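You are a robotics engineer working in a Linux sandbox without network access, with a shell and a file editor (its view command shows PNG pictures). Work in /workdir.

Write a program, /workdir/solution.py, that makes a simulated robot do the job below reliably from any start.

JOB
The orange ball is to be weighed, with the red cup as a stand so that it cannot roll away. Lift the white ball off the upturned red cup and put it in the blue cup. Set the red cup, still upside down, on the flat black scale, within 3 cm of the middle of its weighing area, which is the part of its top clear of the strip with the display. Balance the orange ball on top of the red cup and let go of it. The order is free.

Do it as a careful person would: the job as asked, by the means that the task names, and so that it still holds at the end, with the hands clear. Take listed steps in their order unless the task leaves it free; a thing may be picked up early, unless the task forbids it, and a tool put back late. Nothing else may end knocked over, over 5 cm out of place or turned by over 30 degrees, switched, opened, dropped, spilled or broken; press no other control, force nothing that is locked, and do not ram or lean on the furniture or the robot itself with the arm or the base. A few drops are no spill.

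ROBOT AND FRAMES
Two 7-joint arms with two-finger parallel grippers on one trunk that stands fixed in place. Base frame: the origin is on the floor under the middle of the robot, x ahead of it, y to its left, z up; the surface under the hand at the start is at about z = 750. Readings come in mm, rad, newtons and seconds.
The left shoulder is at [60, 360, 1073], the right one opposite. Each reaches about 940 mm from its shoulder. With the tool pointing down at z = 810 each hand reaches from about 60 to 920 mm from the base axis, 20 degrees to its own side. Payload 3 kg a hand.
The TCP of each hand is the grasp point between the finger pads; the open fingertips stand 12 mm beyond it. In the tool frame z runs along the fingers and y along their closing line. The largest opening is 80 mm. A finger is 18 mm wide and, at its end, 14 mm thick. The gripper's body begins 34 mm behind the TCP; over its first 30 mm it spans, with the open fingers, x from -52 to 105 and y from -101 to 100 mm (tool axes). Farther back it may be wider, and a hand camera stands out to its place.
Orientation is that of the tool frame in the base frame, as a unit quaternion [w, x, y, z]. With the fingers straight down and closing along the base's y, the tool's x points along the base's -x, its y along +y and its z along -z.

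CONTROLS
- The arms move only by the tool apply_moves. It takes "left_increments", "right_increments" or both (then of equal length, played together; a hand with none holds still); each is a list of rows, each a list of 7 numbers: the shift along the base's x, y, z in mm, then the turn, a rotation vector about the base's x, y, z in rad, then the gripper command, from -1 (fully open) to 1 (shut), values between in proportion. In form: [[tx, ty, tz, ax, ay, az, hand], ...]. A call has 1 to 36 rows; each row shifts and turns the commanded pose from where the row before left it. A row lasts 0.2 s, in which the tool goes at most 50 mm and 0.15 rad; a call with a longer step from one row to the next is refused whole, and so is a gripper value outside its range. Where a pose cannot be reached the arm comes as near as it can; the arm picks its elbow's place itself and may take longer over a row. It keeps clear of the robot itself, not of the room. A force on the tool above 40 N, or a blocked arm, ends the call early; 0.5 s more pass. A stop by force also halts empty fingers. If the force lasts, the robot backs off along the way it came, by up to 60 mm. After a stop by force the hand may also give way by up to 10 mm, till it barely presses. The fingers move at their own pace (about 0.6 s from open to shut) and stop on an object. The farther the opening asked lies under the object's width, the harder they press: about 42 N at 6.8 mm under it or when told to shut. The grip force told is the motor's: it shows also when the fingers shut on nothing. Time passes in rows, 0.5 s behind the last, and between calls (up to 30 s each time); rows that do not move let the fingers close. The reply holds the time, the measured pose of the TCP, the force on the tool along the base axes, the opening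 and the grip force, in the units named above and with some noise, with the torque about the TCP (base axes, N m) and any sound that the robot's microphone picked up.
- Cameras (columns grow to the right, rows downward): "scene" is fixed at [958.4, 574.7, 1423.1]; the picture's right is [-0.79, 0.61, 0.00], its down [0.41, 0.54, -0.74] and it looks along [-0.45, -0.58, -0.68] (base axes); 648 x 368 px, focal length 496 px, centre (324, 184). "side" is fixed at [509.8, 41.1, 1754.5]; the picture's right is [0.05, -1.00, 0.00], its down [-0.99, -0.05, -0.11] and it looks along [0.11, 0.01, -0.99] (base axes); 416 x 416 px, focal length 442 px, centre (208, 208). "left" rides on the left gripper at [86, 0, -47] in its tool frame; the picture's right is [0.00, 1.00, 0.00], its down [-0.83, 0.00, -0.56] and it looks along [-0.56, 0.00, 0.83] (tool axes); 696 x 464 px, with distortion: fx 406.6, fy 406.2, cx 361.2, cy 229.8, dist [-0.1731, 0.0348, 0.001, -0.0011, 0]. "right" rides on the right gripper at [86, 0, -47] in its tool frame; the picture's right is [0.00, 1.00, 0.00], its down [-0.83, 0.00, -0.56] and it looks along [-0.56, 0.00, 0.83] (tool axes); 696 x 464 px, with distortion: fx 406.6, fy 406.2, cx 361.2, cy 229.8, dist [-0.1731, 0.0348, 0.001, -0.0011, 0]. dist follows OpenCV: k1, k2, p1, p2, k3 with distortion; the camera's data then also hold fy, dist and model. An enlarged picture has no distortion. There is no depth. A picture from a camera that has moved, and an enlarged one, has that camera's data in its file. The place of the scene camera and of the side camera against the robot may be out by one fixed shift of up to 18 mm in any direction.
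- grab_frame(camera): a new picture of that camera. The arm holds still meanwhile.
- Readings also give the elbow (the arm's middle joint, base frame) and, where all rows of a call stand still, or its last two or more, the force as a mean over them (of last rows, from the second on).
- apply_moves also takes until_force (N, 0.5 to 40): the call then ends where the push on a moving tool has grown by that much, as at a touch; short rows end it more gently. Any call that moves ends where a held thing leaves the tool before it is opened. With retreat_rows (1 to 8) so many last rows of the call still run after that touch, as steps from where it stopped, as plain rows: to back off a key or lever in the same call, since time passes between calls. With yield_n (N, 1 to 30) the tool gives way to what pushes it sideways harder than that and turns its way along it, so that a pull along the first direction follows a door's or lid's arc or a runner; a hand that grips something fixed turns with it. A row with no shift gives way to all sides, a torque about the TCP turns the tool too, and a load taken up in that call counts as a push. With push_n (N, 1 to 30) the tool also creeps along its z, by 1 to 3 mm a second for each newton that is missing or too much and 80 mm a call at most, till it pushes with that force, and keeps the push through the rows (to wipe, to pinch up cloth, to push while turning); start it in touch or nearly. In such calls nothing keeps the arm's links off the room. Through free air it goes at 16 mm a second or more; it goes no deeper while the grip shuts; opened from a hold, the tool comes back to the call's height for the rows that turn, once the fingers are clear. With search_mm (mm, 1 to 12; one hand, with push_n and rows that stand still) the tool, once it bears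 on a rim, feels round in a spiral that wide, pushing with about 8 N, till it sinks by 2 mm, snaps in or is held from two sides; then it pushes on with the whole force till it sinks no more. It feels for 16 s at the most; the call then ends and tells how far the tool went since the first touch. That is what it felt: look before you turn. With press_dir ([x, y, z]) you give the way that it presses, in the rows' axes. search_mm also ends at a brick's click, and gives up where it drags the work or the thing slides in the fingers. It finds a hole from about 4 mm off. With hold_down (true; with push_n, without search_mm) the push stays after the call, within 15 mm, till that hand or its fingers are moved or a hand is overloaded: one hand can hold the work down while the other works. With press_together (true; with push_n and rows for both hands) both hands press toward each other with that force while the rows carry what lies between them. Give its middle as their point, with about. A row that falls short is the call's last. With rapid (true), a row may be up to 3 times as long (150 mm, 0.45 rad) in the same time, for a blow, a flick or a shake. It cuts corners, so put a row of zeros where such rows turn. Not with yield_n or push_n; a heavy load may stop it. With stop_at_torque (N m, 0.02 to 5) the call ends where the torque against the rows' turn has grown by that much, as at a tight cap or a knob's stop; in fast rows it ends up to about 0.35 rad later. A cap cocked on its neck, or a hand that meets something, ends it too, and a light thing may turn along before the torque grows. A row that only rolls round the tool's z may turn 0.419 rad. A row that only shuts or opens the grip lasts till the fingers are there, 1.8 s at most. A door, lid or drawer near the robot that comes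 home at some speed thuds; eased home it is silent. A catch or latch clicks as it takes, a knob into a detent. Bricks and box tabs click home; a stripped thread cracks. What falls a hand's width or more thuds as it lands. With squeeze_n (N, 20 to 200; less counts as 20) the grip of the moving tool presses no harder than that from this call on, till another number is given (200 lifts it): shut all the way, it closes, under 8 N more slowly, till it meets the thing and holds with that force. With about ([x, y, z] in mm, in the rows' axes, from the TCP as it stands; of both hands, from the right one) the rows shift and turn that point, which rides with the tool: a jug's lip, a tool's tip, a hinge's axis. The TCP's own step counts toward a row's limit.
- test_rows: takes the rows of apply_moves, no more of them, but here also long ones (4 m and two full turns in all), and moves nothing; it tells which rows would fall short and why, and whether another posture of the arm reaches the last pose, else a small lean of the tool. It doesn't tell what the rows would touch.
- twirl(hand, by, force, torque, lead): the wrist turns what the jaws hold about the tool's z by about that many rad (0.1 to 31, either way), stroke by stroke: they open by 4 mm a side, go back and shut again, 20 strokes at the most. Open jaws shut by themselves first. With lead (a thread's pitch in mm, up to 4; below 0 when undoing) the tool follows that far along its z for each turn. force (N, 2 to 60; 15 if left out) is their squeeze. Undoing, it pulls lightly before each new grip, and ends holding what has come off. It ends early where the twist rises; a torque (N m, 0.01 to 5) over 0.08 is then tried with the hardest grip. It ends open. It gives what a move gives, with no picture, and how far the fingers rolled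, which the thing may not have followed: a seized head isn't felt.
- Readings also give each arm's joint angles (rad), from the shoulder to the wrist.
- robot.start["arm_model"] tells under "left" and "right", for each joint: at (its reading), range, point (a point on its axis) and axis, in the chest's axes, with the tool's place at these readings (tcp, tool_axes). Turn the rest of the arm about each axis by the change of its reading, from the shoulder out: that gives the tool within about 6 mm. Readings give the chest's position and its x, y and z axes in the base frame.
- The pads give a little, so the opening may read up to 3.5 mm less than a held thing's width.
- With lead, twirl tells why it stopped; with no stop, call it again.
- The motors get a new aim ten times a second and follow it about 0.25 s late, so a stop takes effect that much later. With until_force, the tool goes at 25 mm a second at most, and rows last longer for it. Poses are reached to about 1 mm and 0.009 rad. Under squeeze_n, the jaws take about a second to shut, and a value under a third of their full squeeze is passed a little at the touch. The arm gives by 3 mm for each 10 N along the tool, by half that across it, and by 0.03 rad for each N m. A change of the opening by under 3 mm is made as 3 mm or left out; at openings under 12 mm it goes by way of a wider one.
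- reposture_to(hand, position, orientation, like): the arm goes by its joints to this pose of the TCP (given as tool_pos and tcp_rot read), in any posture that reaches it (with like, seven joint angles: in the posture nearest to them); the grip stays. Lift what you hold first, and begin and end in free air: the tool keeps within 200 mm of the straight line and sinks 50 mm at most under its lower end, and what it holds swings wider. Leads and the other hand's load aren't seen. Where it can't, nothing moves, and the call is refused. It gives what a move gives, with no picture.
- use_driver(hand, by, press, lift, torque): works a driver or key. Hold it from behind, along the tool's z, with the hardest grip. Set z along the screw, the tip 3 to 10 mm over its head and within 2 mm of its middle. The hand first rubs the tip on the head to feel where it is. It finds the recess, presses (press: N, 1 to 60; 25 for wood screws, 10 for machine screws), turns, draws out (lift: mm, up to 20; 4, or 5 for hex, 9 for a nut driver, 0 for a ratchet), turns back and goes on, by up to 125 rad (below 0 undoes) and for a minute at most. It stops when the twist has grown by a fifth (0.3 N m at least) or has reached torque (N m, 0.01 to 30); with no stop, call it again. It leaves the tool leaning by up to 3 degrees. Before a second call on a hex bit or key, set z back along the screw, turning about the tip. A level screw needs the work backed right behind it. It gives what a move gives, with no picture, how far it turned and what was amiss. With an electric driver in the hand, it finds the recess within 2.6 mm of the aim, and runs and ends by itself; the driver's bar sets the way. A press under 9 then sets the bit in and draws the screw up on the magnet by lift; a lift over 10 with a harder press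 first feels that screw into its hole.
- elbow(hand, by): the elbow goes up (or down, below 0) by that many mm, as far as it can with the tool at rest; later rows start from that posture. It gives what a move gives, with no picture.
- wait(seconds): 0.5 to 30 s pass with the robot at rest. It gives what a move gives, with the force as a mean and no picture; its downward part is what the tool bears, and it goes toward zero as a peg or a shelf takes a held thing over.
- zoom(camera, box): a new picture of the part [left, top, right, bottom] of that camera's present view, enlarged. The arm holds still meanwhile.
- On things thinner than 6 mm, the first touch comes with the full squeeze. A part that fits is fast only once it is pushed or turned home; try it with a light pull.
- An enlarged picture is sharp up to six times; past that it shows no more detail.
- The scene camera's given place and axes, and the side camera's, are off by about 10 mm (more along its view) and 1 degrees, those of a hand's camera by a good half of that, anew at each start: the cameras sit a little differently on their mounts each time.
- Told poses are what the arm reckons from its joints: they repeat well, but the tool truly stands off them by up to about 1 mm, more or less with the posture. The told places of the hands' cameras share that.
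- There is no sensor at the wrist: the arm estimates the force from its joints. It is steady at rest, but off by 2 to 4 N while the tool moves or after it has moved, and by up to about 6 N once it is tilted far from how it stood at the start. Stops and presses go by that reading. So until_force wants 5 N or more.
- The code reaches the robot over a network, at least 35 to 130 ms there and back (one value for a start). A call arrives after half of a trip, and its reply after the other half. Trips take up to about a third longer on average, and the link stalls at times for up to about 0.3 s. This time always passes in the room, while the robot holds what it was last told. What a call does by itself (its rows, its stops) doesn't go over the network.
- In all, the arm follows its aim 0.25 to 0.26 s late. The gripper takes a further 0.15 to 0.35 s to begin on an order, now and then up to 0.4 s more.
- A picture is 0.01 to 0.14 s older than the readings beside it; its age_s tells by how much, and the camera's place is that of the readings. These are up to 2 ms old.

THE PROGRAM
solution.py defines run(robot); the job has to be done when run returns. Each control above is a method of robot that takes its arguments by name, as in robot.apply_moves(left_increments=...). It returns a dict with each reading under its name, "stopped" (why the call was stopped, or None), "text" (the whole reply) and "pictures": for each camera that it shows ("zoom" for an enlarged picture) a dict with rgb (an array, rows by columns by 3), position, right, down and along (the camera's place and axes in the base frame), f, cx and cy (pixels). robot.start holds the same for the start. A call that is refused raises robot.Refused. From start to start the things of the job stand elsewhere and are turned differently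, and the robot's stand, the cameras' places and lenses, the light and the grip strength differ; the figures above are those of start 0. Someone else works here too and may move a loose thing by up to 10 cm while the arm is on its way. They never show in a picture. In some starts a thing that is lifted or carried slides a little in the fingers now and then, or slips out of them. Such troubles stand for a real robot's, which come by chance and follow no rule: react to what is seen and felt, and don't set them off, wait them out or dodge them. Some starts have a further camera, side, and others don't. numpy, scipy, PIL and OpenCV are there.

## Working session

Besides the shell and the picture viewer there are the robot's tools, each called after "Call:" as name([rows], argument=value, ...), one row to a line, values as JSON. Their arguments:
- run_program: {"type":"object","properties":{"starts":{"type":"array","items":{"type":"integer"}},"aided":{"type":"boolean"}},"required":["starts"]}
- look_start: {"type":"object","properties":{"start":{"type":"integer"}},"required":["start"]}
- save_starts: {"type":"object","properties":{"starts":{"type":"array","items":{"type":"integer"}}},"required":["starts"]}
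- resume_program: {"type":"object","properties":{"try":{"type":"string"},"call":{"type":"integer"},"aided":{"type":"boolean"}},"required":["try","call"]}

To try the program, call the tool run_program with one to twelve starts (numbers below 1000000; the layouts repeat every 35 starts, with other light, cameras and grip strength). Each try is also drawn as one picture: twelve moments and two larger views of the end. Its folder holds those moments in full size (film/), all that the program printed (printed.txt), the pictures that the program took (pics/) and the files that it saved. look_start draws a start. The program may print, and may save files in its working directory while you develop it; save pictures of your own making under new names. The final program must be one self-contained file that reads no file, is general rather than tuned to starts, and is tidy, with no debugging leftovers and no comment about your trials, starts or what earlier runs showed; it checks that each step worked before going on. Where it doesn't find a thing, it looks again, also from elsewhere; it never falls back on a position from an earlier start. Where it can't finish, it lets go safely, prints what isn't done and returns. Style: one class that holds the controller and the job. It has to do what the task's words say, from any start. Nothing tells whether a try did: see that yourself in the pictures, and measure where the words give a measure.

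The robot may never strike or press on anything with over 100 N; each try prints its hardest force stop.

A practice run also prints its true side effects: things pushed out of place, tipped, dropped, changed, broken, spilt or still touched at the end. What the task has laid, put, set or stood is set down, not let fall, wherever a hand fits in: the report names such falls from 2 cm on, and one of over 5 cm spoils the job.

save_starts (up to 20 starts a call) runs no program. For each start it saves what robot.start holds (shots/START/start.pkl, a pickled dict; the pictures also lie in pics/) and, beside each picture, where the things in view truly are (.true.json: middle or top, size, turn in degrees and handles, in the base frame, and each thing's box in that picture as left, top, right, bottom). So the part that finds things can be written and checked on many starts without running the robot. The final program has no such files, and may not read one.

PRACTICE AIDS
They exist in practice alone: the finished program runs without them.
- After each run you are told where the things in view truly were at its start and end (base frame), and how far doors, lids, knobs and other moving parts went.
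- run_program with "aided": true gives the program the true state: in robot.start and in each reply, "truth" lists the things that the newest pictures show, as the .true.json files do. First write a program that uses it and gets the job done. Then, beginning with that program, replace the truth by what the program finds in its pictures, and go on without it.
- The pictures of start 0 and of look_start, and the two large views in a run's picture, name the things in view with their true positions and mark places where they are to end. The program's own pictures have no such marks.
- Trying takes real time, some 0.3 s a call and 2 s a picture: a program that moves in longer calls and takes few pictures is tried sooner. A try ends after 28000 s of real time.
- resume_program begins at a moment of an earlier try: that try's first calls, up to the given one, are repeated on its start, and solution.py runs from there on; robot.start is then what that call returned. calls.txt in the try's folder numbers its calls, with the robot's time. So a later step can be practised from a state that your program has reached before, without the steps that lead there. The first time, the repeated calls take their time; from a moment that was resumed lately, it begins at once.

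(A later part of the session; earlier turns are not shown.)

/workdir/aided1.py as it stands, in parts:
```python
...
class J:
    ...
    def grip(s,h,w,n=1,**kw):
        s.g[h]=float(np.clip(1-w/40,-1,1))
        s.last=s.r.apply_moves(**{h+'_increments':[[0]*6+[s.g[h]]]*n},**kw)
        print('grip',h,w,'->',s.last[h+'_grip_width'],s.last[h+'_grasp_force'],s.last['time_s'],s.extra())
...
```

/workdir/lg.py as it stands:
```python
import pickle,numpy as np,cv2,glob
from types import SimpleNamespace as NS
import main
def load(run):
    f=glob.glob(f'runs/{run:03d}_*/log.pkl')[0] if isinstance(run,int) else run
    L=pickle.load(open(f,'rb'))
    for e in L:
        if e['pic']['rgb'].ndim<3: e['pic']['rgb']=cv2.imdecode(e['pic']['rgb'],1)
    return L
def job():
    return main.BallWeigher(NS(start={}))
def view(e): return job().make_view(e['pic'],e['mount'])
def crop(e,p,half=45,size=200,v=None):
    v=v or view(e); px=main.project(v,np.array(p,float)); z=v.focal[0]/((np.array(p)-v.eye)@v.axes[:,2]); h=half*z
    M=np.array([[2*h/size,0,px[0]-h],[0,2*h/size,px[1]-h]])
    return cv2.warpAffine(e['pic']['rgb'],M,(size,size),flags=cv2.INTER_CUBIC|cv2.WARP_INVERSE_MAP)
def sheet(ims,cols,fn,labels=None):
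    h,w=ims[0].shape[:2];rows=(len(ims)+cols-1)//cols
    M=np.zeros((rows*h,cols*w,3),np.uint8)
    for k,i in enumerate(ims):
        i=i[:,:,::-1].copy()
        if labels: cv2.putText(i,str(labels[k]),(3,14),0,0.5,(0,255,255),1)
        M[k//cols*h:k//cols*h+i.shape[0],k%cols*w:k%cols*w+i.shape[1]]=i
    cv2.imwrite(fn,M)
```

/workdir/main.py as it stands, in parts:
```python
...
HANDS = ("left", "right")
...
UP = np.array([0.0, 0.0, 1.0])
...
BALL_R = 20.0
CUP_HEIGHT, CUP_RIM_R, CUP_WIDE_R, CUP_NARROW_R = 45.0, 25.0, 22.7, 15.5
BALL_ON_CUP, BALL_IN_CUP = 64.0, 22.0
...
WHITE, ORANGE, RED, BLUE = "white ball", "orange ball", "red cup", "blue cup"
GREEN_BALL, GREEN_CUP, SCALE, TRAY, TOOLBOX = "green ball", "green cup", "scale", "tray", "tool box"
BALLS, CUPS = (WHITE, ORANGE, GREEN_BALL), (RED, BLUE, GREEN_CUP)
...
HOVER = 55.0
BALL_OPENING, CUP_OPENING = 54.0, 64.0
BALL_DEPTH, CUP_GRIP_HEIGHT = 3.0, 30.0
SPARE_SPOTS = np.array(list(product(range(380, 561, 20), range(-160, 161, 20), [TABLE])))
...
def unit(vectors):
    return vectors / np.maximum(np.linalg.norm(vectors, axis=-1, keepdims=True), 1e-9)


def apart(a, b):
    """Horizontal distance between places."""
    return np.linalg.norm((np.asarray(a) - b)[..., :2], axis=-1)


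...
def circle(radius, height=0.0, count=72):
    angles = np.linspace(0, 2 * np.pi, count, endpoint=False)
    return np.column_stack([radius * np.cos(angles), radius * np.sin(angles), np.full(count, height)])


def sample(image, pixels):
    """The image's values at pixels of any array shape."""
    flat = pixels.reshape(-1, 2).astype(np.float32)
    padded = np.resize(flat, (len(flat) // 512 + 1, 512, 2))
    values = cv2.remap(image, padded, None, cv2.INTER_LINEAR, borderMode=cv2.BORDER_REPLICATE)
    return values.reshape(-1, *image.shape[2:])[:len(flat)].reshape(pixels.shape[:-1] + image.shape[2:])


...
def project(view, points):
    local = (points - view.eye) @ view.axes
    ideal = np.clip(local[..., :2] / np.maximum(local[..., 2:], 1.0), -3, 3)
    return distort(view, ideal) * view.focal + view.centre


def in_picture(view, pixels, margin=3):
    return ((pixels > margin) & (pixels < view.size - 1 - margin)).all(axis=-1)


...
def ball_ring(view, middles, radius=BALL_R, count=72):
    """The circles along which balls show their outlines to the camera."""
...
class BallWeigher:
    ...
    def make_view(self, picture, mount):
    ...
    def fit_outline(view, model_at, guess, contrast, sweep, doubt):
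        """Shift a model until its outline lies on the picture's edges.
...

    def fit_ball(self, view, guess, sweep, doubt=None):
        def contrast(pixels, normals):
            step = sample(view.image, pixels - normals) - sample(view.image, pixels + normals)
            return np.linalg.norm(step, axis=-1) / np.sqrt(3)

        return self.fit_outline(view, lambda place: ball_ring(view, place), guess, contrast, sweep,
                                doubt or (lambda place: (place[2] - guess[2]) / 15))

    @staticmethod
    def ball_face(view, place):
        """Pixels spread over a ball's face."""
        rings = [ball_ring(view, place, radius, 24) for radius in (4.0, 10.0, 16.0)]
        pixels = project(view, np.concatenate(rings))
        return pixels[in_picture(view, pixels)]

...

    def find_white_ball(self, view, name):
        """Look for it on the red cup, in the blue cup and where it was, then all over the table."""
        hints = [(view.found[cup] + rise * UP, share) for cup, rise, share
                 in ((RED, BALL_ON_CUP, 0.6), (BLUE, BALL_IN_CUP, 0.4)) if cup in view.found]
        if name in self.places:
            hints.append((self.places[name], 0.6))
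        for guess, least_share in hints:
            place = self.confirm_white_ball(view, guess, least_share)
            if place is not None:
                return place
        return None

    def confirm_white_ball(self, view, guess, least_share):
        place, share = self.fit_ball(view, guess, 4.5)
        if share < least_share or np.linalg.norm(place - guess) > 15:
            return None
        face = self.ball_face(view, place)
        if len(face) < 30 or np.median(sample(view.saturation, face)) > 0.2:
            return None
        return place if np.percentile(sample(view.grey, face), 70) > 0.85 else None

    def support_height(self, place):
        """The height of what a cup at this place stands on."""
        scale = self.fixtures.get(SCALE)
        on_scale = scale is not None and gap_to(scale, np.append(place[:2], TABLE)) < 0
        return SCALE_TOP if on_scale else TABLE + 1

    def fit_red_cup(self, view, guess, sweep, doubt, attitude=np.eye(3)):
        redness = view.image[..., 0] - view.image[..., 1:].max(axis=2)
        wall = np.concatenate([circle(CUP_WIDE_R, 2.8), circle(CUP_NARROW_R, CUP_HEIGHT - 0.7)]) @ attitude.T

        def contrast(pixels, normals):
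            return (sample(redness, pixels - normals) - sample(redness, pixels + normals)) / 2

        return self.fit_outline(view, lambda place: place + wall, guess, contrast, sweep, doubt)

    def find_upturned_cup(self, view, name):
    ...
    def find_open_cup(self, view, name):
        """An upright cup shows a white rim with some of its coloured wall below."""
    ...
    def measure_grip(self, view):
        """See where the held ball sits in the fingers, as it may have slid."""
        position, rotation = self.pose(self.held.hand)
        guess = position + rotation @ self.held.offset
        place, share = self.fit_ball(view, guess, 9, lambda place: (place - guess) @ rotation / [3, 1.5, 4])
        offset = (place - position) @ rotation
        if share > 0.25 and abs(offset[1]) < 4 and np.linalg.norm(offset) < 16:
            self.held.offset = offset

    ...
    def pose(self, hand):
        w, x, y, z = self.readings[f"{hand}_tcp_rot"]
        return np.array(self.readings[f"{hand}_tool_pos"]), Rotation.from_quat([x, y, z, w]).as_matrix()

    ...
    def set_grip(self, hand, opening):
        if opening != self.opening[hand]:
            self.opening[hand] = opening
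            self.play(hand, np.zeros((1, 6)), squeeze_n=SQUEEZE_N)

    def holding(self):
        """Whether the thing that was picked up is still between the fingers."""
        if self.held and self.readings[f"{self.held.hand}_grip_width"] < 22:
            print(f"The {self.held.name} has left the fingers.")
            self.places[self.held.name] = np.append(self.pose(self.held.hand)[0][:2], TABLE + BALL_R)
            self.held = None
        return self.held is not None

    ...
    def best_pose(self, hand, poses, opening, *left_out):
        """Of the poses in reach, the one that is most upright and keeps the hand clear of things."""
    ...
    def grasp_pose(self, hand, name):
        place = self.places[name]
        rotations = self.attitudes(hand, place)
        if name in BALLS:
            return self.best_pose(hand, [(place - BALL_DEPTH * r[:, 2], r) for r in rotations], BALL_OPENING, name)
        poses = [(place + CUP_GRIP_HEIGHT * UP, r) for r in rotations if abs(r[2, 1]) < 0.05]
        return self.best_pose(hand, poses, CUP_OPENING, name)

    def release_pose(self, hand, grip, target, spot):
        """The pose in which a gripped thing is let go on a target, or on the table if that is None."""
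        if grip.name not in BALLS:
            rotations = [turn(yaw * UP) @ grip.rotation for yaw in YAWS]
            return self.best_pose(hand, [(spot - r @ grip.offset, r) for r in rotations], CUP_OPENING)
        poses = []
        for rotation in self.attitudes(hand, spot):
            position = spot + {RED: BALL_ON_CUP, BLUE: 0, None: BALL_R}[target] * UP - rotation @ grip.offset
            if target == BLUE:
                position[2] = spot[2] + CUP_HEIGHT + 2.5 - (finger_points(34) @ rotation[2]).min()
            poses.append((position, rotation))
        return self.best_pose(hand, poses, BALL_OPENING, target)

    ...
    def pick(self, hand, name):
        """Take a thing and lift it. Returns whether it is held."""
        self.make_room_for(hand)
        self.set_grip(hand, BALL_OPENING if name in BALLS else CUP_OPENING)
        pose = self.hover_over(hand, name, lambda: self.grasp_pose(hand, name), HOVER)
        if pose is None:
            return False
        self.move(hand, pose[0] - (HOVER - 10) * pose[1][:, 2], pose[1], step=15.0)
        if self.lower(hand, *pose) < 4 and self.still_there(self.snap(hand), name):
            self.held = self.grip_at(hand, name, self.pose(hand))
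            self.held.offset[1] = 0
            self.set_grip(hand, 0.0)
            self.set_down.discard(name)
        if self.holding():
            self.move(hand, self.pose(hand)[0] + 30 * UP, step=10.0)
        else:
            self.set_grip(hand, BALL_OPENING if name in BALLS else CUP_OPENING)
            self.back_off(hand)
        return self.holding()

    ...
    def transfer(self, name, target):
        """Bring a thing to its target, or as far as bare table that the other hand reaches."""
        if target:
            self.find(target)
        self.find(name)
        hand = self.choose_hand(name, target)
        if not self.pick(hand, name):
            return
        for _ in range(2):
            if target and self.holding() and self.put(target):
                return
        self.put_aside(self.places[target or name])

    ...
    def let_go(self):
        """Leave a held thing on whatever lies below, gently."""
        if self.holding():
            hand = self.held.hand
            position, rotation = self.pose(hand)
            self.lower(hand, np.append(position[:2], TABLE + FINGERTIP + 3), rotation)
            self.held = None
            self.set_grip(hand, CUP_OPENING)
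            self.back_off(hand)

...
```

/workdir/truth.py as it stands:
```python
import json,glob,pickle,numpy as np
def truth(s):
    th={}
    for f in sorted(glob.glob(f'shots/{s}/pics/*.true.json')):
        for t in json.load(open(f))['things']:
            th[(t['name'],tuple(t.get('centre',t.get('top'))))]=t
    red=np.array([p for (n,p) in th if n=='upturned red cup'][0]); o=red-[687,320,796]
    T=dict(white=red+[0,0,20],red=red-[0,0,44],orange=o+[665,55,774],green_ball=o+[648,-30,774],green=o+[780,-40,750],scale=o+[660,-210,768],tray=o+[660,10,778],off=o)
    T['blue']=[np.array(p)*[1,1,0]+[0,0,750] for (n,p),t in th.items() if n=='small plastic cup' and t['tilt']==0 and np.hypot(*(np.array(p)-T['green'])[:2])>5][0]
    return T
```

View /workdir/my/a.png

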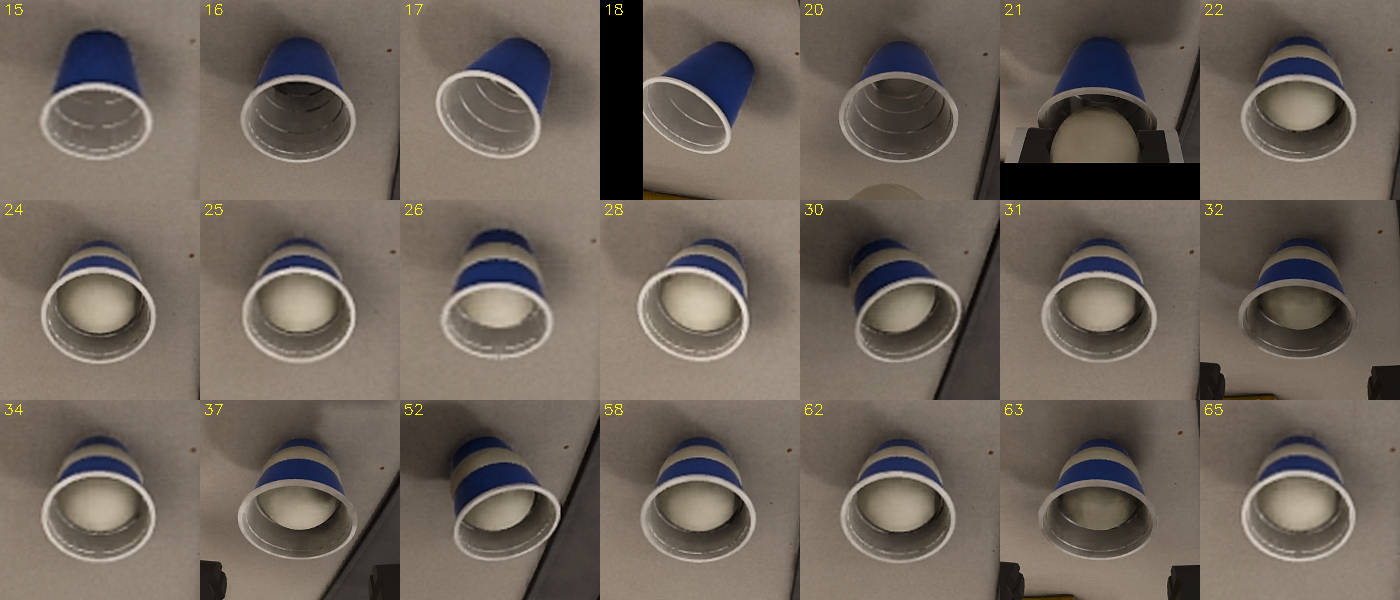

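```bash
cd /workdir && cat > t_incup.py <<'EOF'
from lg import *
from main import *
from truth import truth
def score(view,cup):
    ball=cup+BALL_IN_CUP*UP
    out=[]
    for radii in((6,10,14),(23.5,25)):
        pts=np.concatenate([ball_ring(view,ball,r) for r in radii])
        cross=pts+(view.eye-pts)*((cup[2]+CUP_HEIGHT-pts[:,2])/(view.eye[2]-pts[:,2]))[:,None]
        ok=apart(cross,cup)<CUP_RIM_R-4.5
        if ok.sum()<10: return None
        out.append(np.median(sample(view.image,project(view,pts[ok])),axis=0))
    return np.log(out[0]/out[1])
L=load(5)
for i,e in enumerate(L):
    v=view(e); c=job().find_open_cup(v,BLUE)
    if c is not None:
        s=score(v,c); d=v.eye-c; print(i,int(np.linalg.norm(d)),int(np.degrees(np.arccos(unit(d)[2]))),None if s is None else s.round(2),end=' | ')
print()
for s in range(35):
    d=pickle.load(open(f'shots/{s}/start.pkl','rb'))
    for h in HANDS:
        v=job().make_view(d['pictures'][h],np.zeros(6)); c=job().find_open_cup(v,BLUE)
        if c is not None:
            sc=score(v,c); dd=v.eye-c; print(s,h[0],int(np.degrees(np.arccos(unit(dd)[2]))),None if sc is None else sc[1].round(2),end=' | ')
EOF
python3 t_incup.py; python3 -c "
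from lg import *
L=load(5); I=[20,21,55,56]
sheet([L[i]['pic']['rgb'] for i in I],2,'my/a.png',I)"
```

```text
0 529 45 [-0.08 -0.1  -0.1 ] | 1 407 38 [-0.07 -0.06 -0.06] | 3 312 29 [-0.08 -0.08 -0.08] | 4 381 48 [-0.09 -0.09 -0.09] | 5 357 49 [-0.13 -0.13 -0.14] | 6 294 43 [-0.09 -0.08 -0.08] | 7 636 52 [-0.13 -0.15 -0.15] | 8 421 49 [-0.09 -0.09 -0.1 ] | 10 387 54 [-0.08 -0.09 -0.09] | 11 259 35 [-0.04 -0.04 -0.05] | 14 637 53 [-0.11 -0.11 -0.12] | 15 523 45 [-0.11 -0.1  -0.11] | 16 254 35 [-0.44 -0.43 -0.42] | 17 364 40 [-0.09 -0.09 -0.1 ] | 18 256 49 [-0.11 -0.11 -0.12] | 20 167 31 [-0.11 -0.11 -0.12] | 22 255 35 [0.71 0.76 0.76] | 23 255 35 [0.72 0.76 0.77] | 24 304 28 [0.69 0.73 0.75] | 26 523 45 [0.55 0.59 0.58] | 27 640 53 [0.67 0.72 0.74] | 28 392 32 [0.53 0.55 0.56] | 30 384 41 [0.75 0.8  0.78] | 31 268 32 [0.76 0.8  0.81] | 32 145 36 [0.57 0.59 0.55] | 33 271 32 [0.74 0.78 0.79] | 34 392 33 [0.59 0.63 0.63] | 35 138 36 [0.38 0.4  0.37] | 36 263 33 [0.78 0.83 0.84] | 37 144 36 [0.66 0.7  0.73] | 38 147 36 [0.56 0.57 0.54] | 39 272 32 [0.74 0.79 0.78] | 40 255 35 [0.73 0.78 0.8 ] | 42 319 48 [0.5  0.54 0.54] | 52 327 45 [0.58 0.61 0.6 ] | 58 254 35 [0.71 0.75 0.76] | 61 254 35 [0.71 0.76 0.76] | 62 270 32 [0.75 0.8  0.81] | 63 145 36 [0.44 0.46 0.41] | 64 271 32 [0.76 0.8  0.8 ] | 65 392 33 [0.58 0.62 0.61] | 66 253 35 [0.7  0.75 0.74] | 67 254 35 [0.69 0.74 0.75] | 
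0 l 39 -0.08 | 0 r 51 -0.16 | 1 l 40 -0.1 | 1 r 41 -0.1 | 2 l 41 -0.12 | 2 r 36 -0.1 | 3 l 27 -0.11 | 4 l 42 -0.12 | 4 r 43 -0.06 | 5 l 36 -0.16 | 6 l 41 -0.1 | 6 r 29 -0.04 | 7 l 42 -0.26 | 7 r 26 -0.09 | 8 r 49 -0.11 | 9 l 37 -0.09 | 9 r 32 -0.07 | 10 l 42 -0.1 | 10 r 46 -0.05 | 11 r 59 -0.12 | 12 r 44 -0.12 | 13 l 37 -0.1 | 13 r 34 -0.01 | 14 r 56 -0.1 | 16 r 50 -0.16 | 17 l 46 -0.08 | 17 r 55 -0.18 | 18 l 53 -0.17 | 18 r 45 -0.04 | 19 l 46 -0.07 | 19 r 53 -0.09 | 20 r 44 -0.13 | 21 l 31 -0.07 | 22 l 35 -0.11 | 23 l 43 -0.1 | 23 r 39 -0.1 | 24 l 48 -0.12 | 24 r 47 -0.06 | 25 l 42 -0.11 | 26 l 47 -0.18 | 26 r 40 -0.08 | 27 r 51 -0.1 | 28 l 35 -0.16 | 28 r 28 -0.03 | 29 l 41 -0.12 | 29 r 40 -0.09 | 30 r 52 -0.14 | 31 l 40 -0.1 | 31 r 46 -0.11 | 33 l 36 -0.12 | 33 r 38 -0.03 | 34 l 28 -0.13 | 
```

View /workdir/my/a.png

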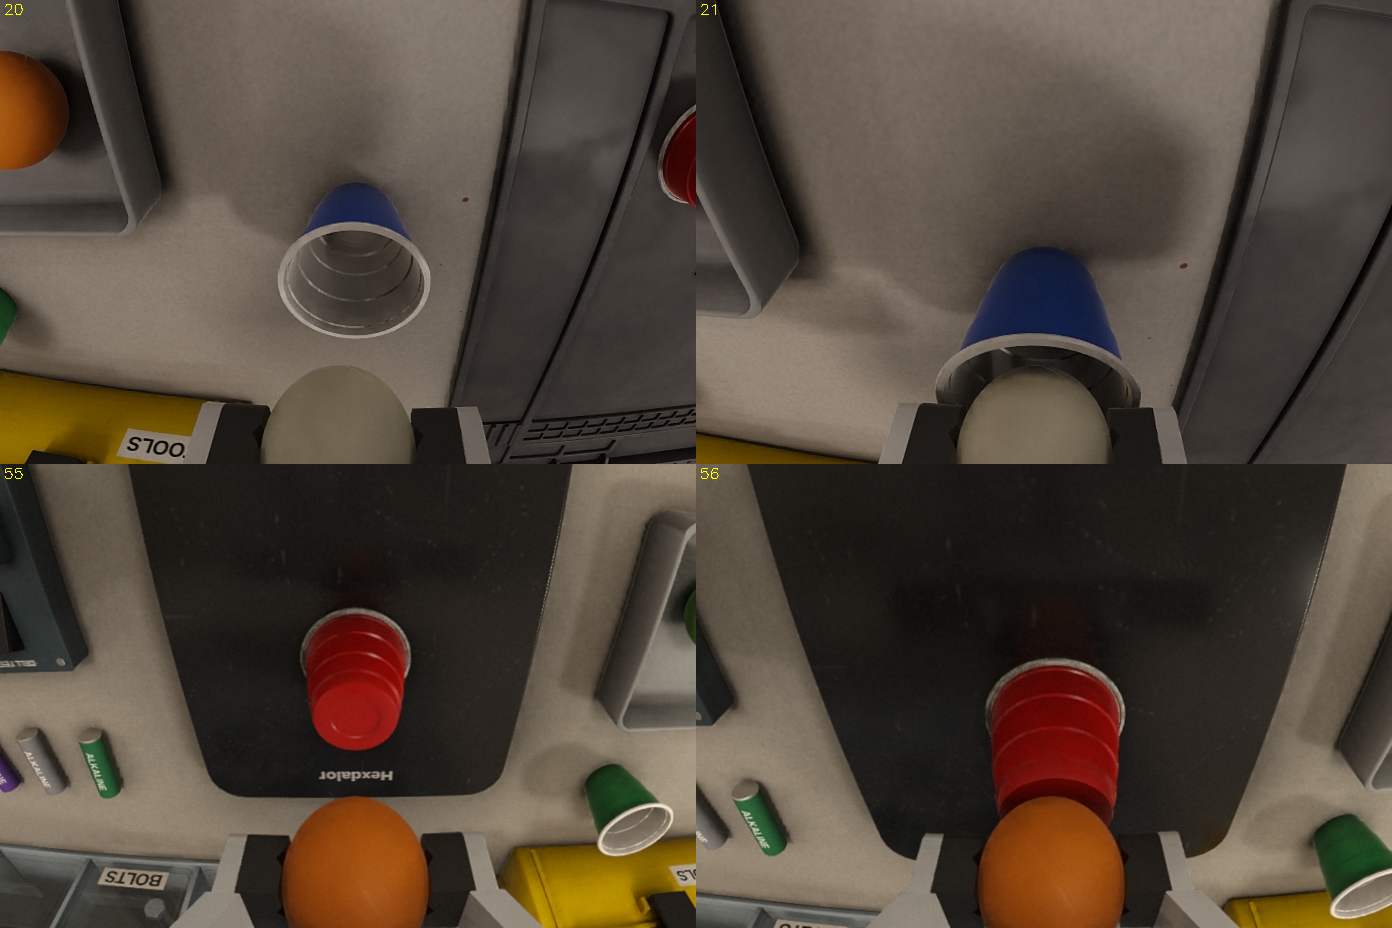

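```bash
cd /workdir && cat > t_grip.py <<'EOF'
from lg import *
from main import *
import sys
np.set_printoptions(precision=1,suppress=True)
L=load(int(sys.argv[1]))
for i,e in enumerate(L):
    if e['held'] and e['held']['name'] in BALLS:
        v=view(e); j=job(); P,R=e['pose']; 
        tb=min((np.array(t['centre']) for t in e['truth'] if t['name']=='table tennis ball'),key=lambda c:np.linalg.norm(c-P))
        for d in ([0,0,0],[4,0,0],[0,0,-6],[-5,0,-5],[0,0,6]):
            guess=P+R@(e['held']['offset']+d)
            place,share=j.fit_ball(v,guess,9,lambda place:(place-guess)@R/[3,1.5,4])
            print(i,d,(place-P)@R,round(share,2),'true',(tb-P)@R)
EOF
python3 t_grip.py 5
```

```text
20 [0, 0, 0] [-16.2  -1.6  14.1] 0.51 true [-0.5  0.3  3.2]
20 [4, 0, 0] [-14.7  -1.1  12.9] 0.43 true [-0.5  0.3  3.2]
20 [0, 0, -6] [ 8.6 -4.7 -1.8] 0.28 true [-0.5  0.3  3.2]
20 [-5, 0, -5] [-16.4  -1.5  14.2] 0.53 true [-0.5  0.3  3.2]
20 [0, 0, 6] [-16.3  -1.6  14.2] 0.51 true [-0.5  0.3  3.2]
21 [0, 0, 0] [7.2 4.7 2.4] 0.24 true [-0.5  0.2  3. ]
21 [4, 0, 0] [7.6 4.6 0.2] 0.38 true [-0.5  0.2  3. ]
21 [0, 0, -6] [ 7.9 -5.2 -0.1] 0.31 true [-0.5  0.2  3. ]
21 [-5, 0, -5] [ 7.7 -5.3 -0. ] 0.33 true [-0.5  0.2  3. ]
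21 [0, 0, 6] [ 0.3 -4.6  7.6] 0.29 true [-0.5  0.2  3. ]
55 [0, 0, 0] [ 9.2  4.  -0.1] 0.33 true [1.7 0.1 1.6]
55 [4, 0, 0] [ 9.3  4.  -0.1] 0.35 true [1.7 0.1 1.6]
55 [0, 0, -6] [ 9.2  4.  -0.1] 0.36 true [1.7 0.1 1.6]
55 [-5, 0, -5] [ 6.5  3.5 -1. ] 0.31 true [1.7 0.1 1.6]
55 [0, 0, 6] [-12.2  -0.9  12.6] 0.43 true [1.7 0.1 1.6]
56 [0, 0, 0] [ 7.2  4.1 -0.8] 0.33 true [1.8 0.6 1.9]
56 [4, 0, 0] [ 7.4  4.1 -1. ] 0.32 true [1.8 0.6 1.9]
56 [0, 0, -6] [ 6.8  3.9 -0.9] 0.35 true [1.8 0.6 1.9]
56 [-5, 0, -5] [ 6.7  3.9 -1. ] 0.38 true [1.8 0.6 1.9]
56 [0, 0, 6] [-12.4  -0.4  13.3] 0.44 true [1.8 0.6 1.9]
```

```bash
cd /workdir && python3 -c "
from lg import *
from main import *
L=load(5); ims=[]
for i in [20,55]:
    e=L[i]; v=view(e); P,R=e['pose']
    tb=min((np.array(t['centre']) for t in e['truth'] if t['name']=='table tennis ball'),key=lambda c:np.linalg.norm(c-P))
    im=cv2.resize(e['pic']['rgb'][330:,230:480],None,fx=3,fy=3,interpolation=cv2.INTER_CUBIC)
    for c,col in((tb,(0,255,0)),(P+R@e['held']['offset'],(255,0,255))):
      for p in project(v,ball_ring(v,c.astype(float))): cv2.circle(im,(int((p[0]-230+.5)*3),int((p[1]-330+.5)*3)),2,col,-1)
    ims.append(im)
sheet(ims,2,'my/a.png')"
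```

```text
(no output)
```

View /workdir/my/a.png

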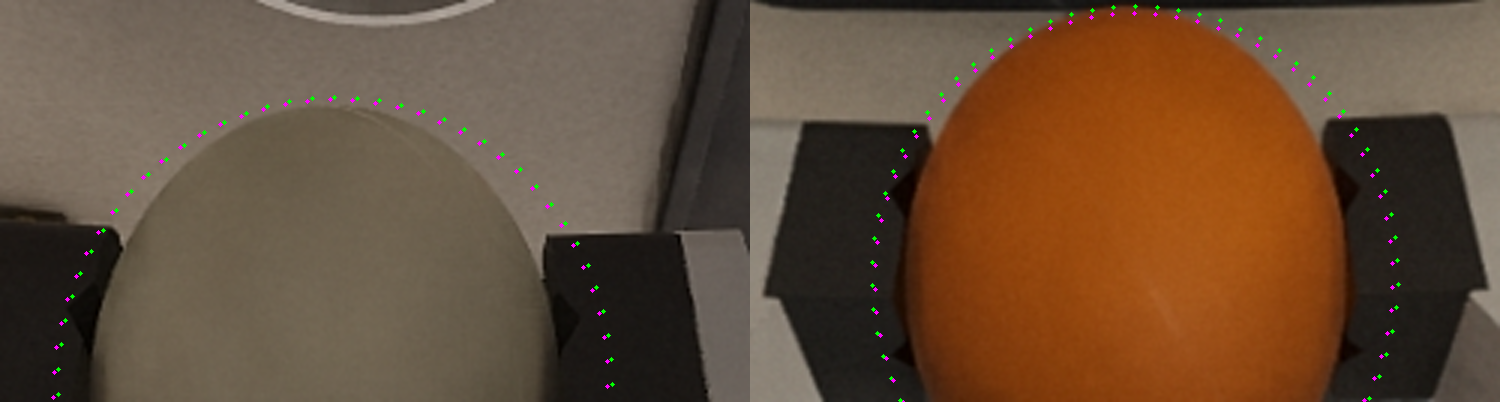

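```bash
cd /workdir && cat > t_grip.py <<'EOF'
from lg import *
from main import *
import sys
np.set_printoptions(precision=1,suppress=True)
L=load(int(sys.argv[1]))
for i,e in enumerate(L):
    if e['held'] and e['held']['name'] in BALLS:
        v=view(e); j=job(); P,R=e['pose']; 
        tb=min((np.array(t['centre']) for t in e['truth'] if t['name']=='table tennis ball'),key=lambda c:np.linalg.norm(c-P))
        def contrast(pixels, normals):
            step = sample(v.image, pixels - normals) - sample(v.image, pixels + normals)
            return np.linalg.norm(step, axis=-1) / np.sqrt(3)
        for extra in (1,2):
          squash=R@np.diag([1,(e['w']+extra)/40,1])@R.T
          for d in ([0,0,0],[4,0,0],[0,0,-6],[0,0,6]):
            guess=P+R@(e['held']['offset']+d)
            place,share=j.fit_outline(v,lambda p:p+(ball_ring(v,p)-p)@squash,guess,contrast,9,lambda place:(place-guess)@R/[3,1.5,4])
            print(i,e['w'],extra,d,(place-P)@R,round(share,2),'true',(tb-P)@R)
EOF
python3 t_grip.py 5
```

```text
20 32.5 1 [0, 0, 0] [ 0.2 -0.3  2. ] 0.44 true [-0.5  0.3  3.2]
20 32.5 1 [4, 0, 0] [ 0.2 -0.3  2. ] 0.44 true [-0.5  0.3  3.2]
20 32.5 1 [0, 0, -6] [ 0.2 -0.3  2. ] 0.44 true [-0.5  0.3  3.2]
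20 32.5 1 [0, 0, 6] [ 0.2 -0.3  2. ] 0.44 true [-0.5  0.3  3.2]
20 32.5 2 [0, 0, 0] [-2.6 -0.5  4.1] 0.46 true [-0.5  0.3  3.2]
20 32.5 2 [4, 0, 0] [-2.5 -0.5  4. ] 0.46 true [-0.5  0.3  3.2]
20 32.5 2 [0, 0, -6] [-2.5 -0.5  4. ] 0.44 true [-0.5  0.3  3.2]
20 32.5 2 [0, 0, 6] [-2.6 -0.5  4.1] 0.46 true [-0.5  0.3  3.2]
21 32.5 1 [0, 0, 0] [ 0.3 -0.7  2.1] 0.42 true [-0.5  0.2  3. ]
21 32.5 1 [4, 0, 0] [ 0.3 -0.7  2.2] 0.43 true [-0.5  0.2  3. ]
21 32.5 1 [0, 0, -6] [ 0.2 -0.7  2.3] 0.38 true [-0.5  0.2  3. ]
21 32.5 1 [0, 0, 6] [ 3.5 -0.9  9.1] 0.28 true [-0.5  0.2  3. ]
21 32.5 2 [0, 0, 0] [-2.6 -0.9  4.3] 0.42 true [-0.5  0.2  3. ]
21 32.5 2 [4, 0, 0] [-2.3 -0.8  4. ] 0.4 true [-0.5  0.2  3. ]
21 32.5 2 [0, 0, -6] [-2.5 -0.9  4.3] 0.36 true [-0.5  0.2  3. ]
21 32.5 2 [0, 0, 6] [-2.5 -0.9  4.2] 0.43 true [-0.5  0.2  3. ]
55 32.8 1 [0, 0, 0] [ 1.1 -0.6  2.1] 0.62 true [1.7 0.1 1.6]
55 32.8 1 [4, 0, 0] [ 1.1 -0.6  2.1] 0.62 true [1.7 0.1 1.6]
55 32.8 1 [0, 0, -6] [ 1.1 -0.6  2.1] 0.62 true [1.7 0.1 1.6]
55 32.8 1 [0, 0, 6] [ 1.1 -0.6  2.1] 0.62 true [1.7 0.1 1.6]
55 32.8 2 [0, 0, 0] [-0.9 -0.7  3.6] 0.61 true [1.7 0.1 1.6]
55 32.8 2 [4, 0, 0] [-0.9 -0.6  3.6] 0.61 true [1.7 0.1 1.6]
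55 32.8 2 [0, 0, -6] [-0.9 -0.6  3.6] 0.62 true [1.7 0.1 1.6]
55 32.8 2 [0, 0, 6] [-0.9 -0.6  3.7] 0.61 true [1.7 0.1 1.6]
56 32.8 1 [0, 0, 0] [ 1.3 -0.2  2.1] 0.64 true [1.8 0.6 1.9]
56 32.8 1 [4, 0, 0] [ 1.3 -0.2  2.1] 0.64 true [1.8 0.6 1.9]
56 32.8 1 [0, 0, -6] [ 1.3 -0.2  2.1] 0.64 true [1.8 0.6 1.9]
56 32.8 1 [0, 0, 6] [ 1.2 -0.2  2.2] 0.64 true [1.8 0.6 1.9]
56 32.8 2 [0, 0, 0] [-0.8 -0.3  3.8] 0.64 true [1.8 0.6 1.9]
56 32.8 2 [4, 0, 0] [-0.7 -0.3  3.8] 0.64 true [1.8 0.6 1.9]
56 32.8 2 [0, 0, -6] [-0.8 -0.3  3.8] 0.64 true [1.8 0.6 1.9]
56 32.8 2 [0, 0, 6] [-1.  -0.3  4. ] 0.65 true [1.8 0.6 1.9]
```

```bash
cd /workdir && python3 - <<'EOF'
s=open('main.py').read()
def rep(a,b,n=1):
    global s
    assert s.count(a)==n,(s.count(a),a)
    s=s.replace(a,b)
rep('''BALL_OPENING, CUP_OPENING = 54.0, 64.0
''','''OPENINGS = {WHITE: 56.0, ORANGE: 50.0, RED: 64.0}
''')
rep('''    def fit_ball(self, view, guess, sweep, doubt=None):
        def contrast(pixels, normals):
            step = sample(view.image, pixels - normals) - sample(view.image, pixels + normals)
            return np.linalg.norm(step, axis=-1) / np.sqrt(3)

        return self.fit_outline(view, lambda place: ball_ring(view, place), guess, contrast, sweep,
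                                doubt or (lambda place: (place[2] - guess[2]) / 15))
''','''    def fit_ball(self, view, guess, sweep, doubt=None, squash=np.eye(3)):
        def model_at(place):
            return place + (ball_ring(view, place) - place) @ squash

        def contrast(pixels, normals):
            step = sample(view.image, pixels - normals) - sample(view.image, pixels + normals)
            return np.linalg.norm(step, axis=-1) / np.sqrt(3)

        return self.fit_outline(view, model_at, guess, contrast, sweep,
                                doubt or (lambda place: (place[2] - guess[2]) / 15))
''')
a=s.index('    def find_white_ball'); b=s.index('    def support_height')
s=s[:a]+'''    def find_white_ball(self, view, name):
        """Look for it in the blue cup, on the red cup and where it was."""
        if BLUE in view.found and self.ball_lies_in(view, view.found[BLUE]):
            return view.found[BLUE] + BALL_IN_CUP * UP
        hints = [view.found[RED] + BALL_ON_CUP * UP] if RED in view.found else []
        hints += [self.places[name]] if name in self.places else []
        for guess in hints:
            place = self.confirm_white_ball(view, guess)
            if place is not None:
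                return place
        return None

    @staticmethod
    def ball_lies_in(view, cup):
        """An empty cup grows darker with depth; a ball in it is much lighter than the wall round it."""
        shades = []
        for radii in ((6, 10, 14), (23.5, 25)):
            points = np.concatenate([ball_ring(view, cup + BALL_IN_CUP * UP, radius) for radius in radii])
            way_up = (cup[2] + CUP_HEIGHT - points[:, 2:]) / (view.eye[2] - points[:, 2:])
            pixels = project(view, points[apart(points + way_up * (view.eye - points), cup) < CUP_RIM_R - 4.5])
            pixels = pixels[in_picture(view, pixels)]
            if len(pixels) < 10:
                return False
            shades.append(np.median(sample(view.grey, pixels)))
        return shades[0] > 1.22 * shades[1]

    def confirm_white_ball(self, view, guess):
        place, share = self.fit_ball(view, guess, 4.5)
        if share < 0.6 or np.linalg.norm(place - guess) > 15:
            return None
        face = self.ball_face(view, place)
        if len(face) < 30 or np.median(sample(view.saturation, face)) > 0.2:
            return None
        return place if np.percentile(sample(view.grey, face), 70) > 0.85 else None

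'''+s[b:]
rep('''        place, share = self.fit_ball(view, guess, 9, lambda place: (place - guess) @ rotation / [3, 1.5, 4])
''','''        width = self.readings[f"{self.held.hand}_grip_width"] + 1
        squash = rotation @ np.diag([1, width / (2 * BALL_R), 1]) @ rotation.T
        place, share = self.fit_ball(view, guess, 9, lambda place: (place - guess) @ rotation / [3, 1.5, 4], squash)
''')
rep("for r in rotations], BALL_OPENING, name)","for r in rotations], OPENINGS[name], name)")
rep("return self.best_pose(hand, poses, CUP_OPENING, name)","return self.best_pose(hand, poses, OPENINGS[name], name)")
rep("for r in rotations], CUP_OPENING)","for r in rotations], OPENINGS[grip.name])")
rep("return self.best_pose(hand, poses, BALL_OPENING, target)","return self.best_pose(hand, poses, OPENINGS[grip.name], target)")
rep("self.set_grip(hand, BALL_OPENING if name in BALLS else CUP_OPENING)","self.set_grip(hand, OPENINGS[name])",2)
rep("self.set_grip(hand, CUP_OPENING)","self.set_grip(hand, OPENINGS[RED])")
rep('''        for _ in range(2):
            if target and self.holding() and self.put(target):
                return
''','''        for _ in range(2):
            if target and self.holding() and self.put(target):
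                return
''')
open('main.py','w').write(s)
EOF
cat > dbg.py <<'EOF'

# ======================= development wrapper =======================
import pickle as _pk, time as _tm
_F=lambda a,n=1:'['+','.join(f'{x:.{n}f}' for x in np.ravel(a))+']'
class Dbg(BallWeigher):
    log=[]; lines=[]
    def __init__(s,r):
        super().__init__(r); s.truth=None; s.npic=0; s.last={}; s.allt=[]; s.watch(r.start.get('truth'))
    def say(s,*a): s.lines.append(f"{s.readings['time_s']:6.1f} "+' '.join(map(str,a)))
    def watch(s,truth):
        for t in truth or []:
            if t['name'] in('table tennis ball','small plastic cup','bench scale pan'):
                if not any(t==u for u in s.allt): s.allt.append(t)
    def snap(s,hand):
        r=s.robot.grab_frame(camera=hand); s.truth=r.get('truth'); s.npic+=1; s.watch(s.truth)
        pic=r['pictures'][hand]
        s.log.append(dict(tag=f"{s.readings['time_s']:.0f}s",hand=hand,pic=pic,mount=s.mount[hand].copy(),pose=s.pose(hand),truth=s.truth,places=dict(s.places),held=None if not s.held else dict(vars(s.held)),w=s.readings[hand+'_grip_width']))
        return s.make_view(pic,s.mount[hand])
    def err(s,n,p):
        if not s.truth: return _F(p,0)
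        T=s.allt if n in(GREEN_BALL,GREEN_CUP) else s.truth
        c=[np.array(t['centre'])-(22*UP if n in CUPS else 0) for t in T if t['name']==('table tennis ball' if n in BALLS else 'small plastic cup')] if n!=SCALE else [np.array(t['top']) for t in T if t['name']=='bench scale pan']
        if not c: return _F(p,0)+'?'
        e=min((p-x for x in c),key=np.linalg.norm); return 'e'+_F(e,1 if np.abs(e).max()<5 else 0)+('!!'+_F(p,0) if np.linalg.norm(e)>15 else '')
    def look(s,hand):
        old=dict(s.places); v=super().look(hand)
        s.say(f'look#{len(s.log)-1}',hand[0],_F(s.pose(hand)[0],0),' '.join(n[0]+n.split()[-1][0]+s.err(n,p) for n,p in v.found.items()))
        for n,p in v.found.items():
            if n in old and np.linalg.norm(old[n]-p)>(20 if s.mount[hand].any() and s.mount[HANDS[1-HANDS.index(hand)]].any() else 30) and not(n==WHITE and apart(old[n],p)<10): s.say('  MOVED',n,_F(old[n],0),'->',_F(p,0))
        return v
    def play(s,hand,rows,**o):
        r=super().play(hand,rows,**o)
        ex=[l[:130] for l in s.readings['text'].split('\n') if not l.startswith(('left_','right_','time_s','chest','left joints','right joints'))]
        if ex: s.say('  EXTRA',hand,ex,_F(s.pose(hand)[0]),s.readings[hand+'_contact_force'],s.readings[hand+'_grip_width'])
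        elif np.linalg.norm(s.readings[hand+'_contact_force'])>6.5: s.say('  FORCE',hand,_F(s.pose(hand)[0]),s.readings[hand+'_contact_force'])
        if s.held and s.readings.get('truth'):
            P,R=s.pose(s.held.hand); c=[t for t in s.readings['truth'] if t['name']==('table tennis ball' if s.held.name in BALLS else 'small plastic cup')]
            if c:
                t=min(c,key=lambda t:np.linalg.norm(t['centre']-P)); s.say('    held',_F(P,0),'true offset',_F((t['centre']-P)@R),t['tilt'],s.readings[s.held.hand+'_grip_width'])
        return r
    def solve_mount(s,hand,si):
        r=super().solve_mount(hand,si); f=s.debug_fit; s.say('CAL',hand,r,len(si),_F(f.x[:3]),_F(f.x[3:6],3),_F(f.x[6:9]),f'{f.x[9]:.3f} max {np.abs(f.fun[7:]).max():.2f}'); return r
    def travel(s,hand,p,R):
        r=super().travel(hand,p,R)
        if not r: s.say('  TRAVEL FAILED',hand,_F(p),_F(s.pose(hand)[0]))
        return r
    def lower(s,hand,p,R):
        r=super().lower(hand,p,R); s.say('lower',hand,_F(p),f'short {r:.1f}',s.readings[hand+'_contact_force'],'plan',_F(s.debug_plan[:2],0),_F(s.debug_plan[2],0)); return r
    def still_there(s,v,n):
        r=super().still_there(v,n); s.say(f'still#{len(s.log)-1}',n,r,[(t['centre'],t['tilt']) for t in (s.truth or []) if t['name'] in('table tennis ball','small plastic cup') and apart(t['centre'],s.places[n])<30]); return r
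    def measure_grip(s,v):
        a=s.held.offset.copy(); super().measure_grip(v); p,R=s.pose(s.held.hand); s.say('grip',_F(a),'->',_F(s.held.offset),s.err(s.held.name,p+R@s.held.offset-(0*UP)))
    def pick(s,hand,n):
        s.say('PICK',hand,n,_F(s.places[n])); r=super().pick(hand,n); s.say('picked',r,s.readings[hand+'_grip_width'],s.readings[hand+'_grasp_force']); return r
    def put(s,t,spot=None):
        s.say('PUT',s.held.name,t,spot); r=super().put(t,spot); s.say('put',r); return r
    def holds(s,n):
        r=super().holds(n); s.say('HOLDS',n,r); return r
def run(robot):
    j=Dbg(robot); t=_tm.process_time()
    try: j.run()
    finally:
        print('cpu',round(_tm.process_time()-t),'pics',j.npic)
        for e in j.log: e['pic']=dict(e['pic'],rgb=cv2.imencode('.png',e['pic']['rgb'])[1])
        _pk.dump(j.log,open('log.pkl','wb')); open('diag.txt','w').write('\n'.join(j.lines)+'\n')
EOF
cat main.py dbg.py > solution.py; python3 -m pyflakes solution.py 2>/dev/null
```

```text
(no output)
```

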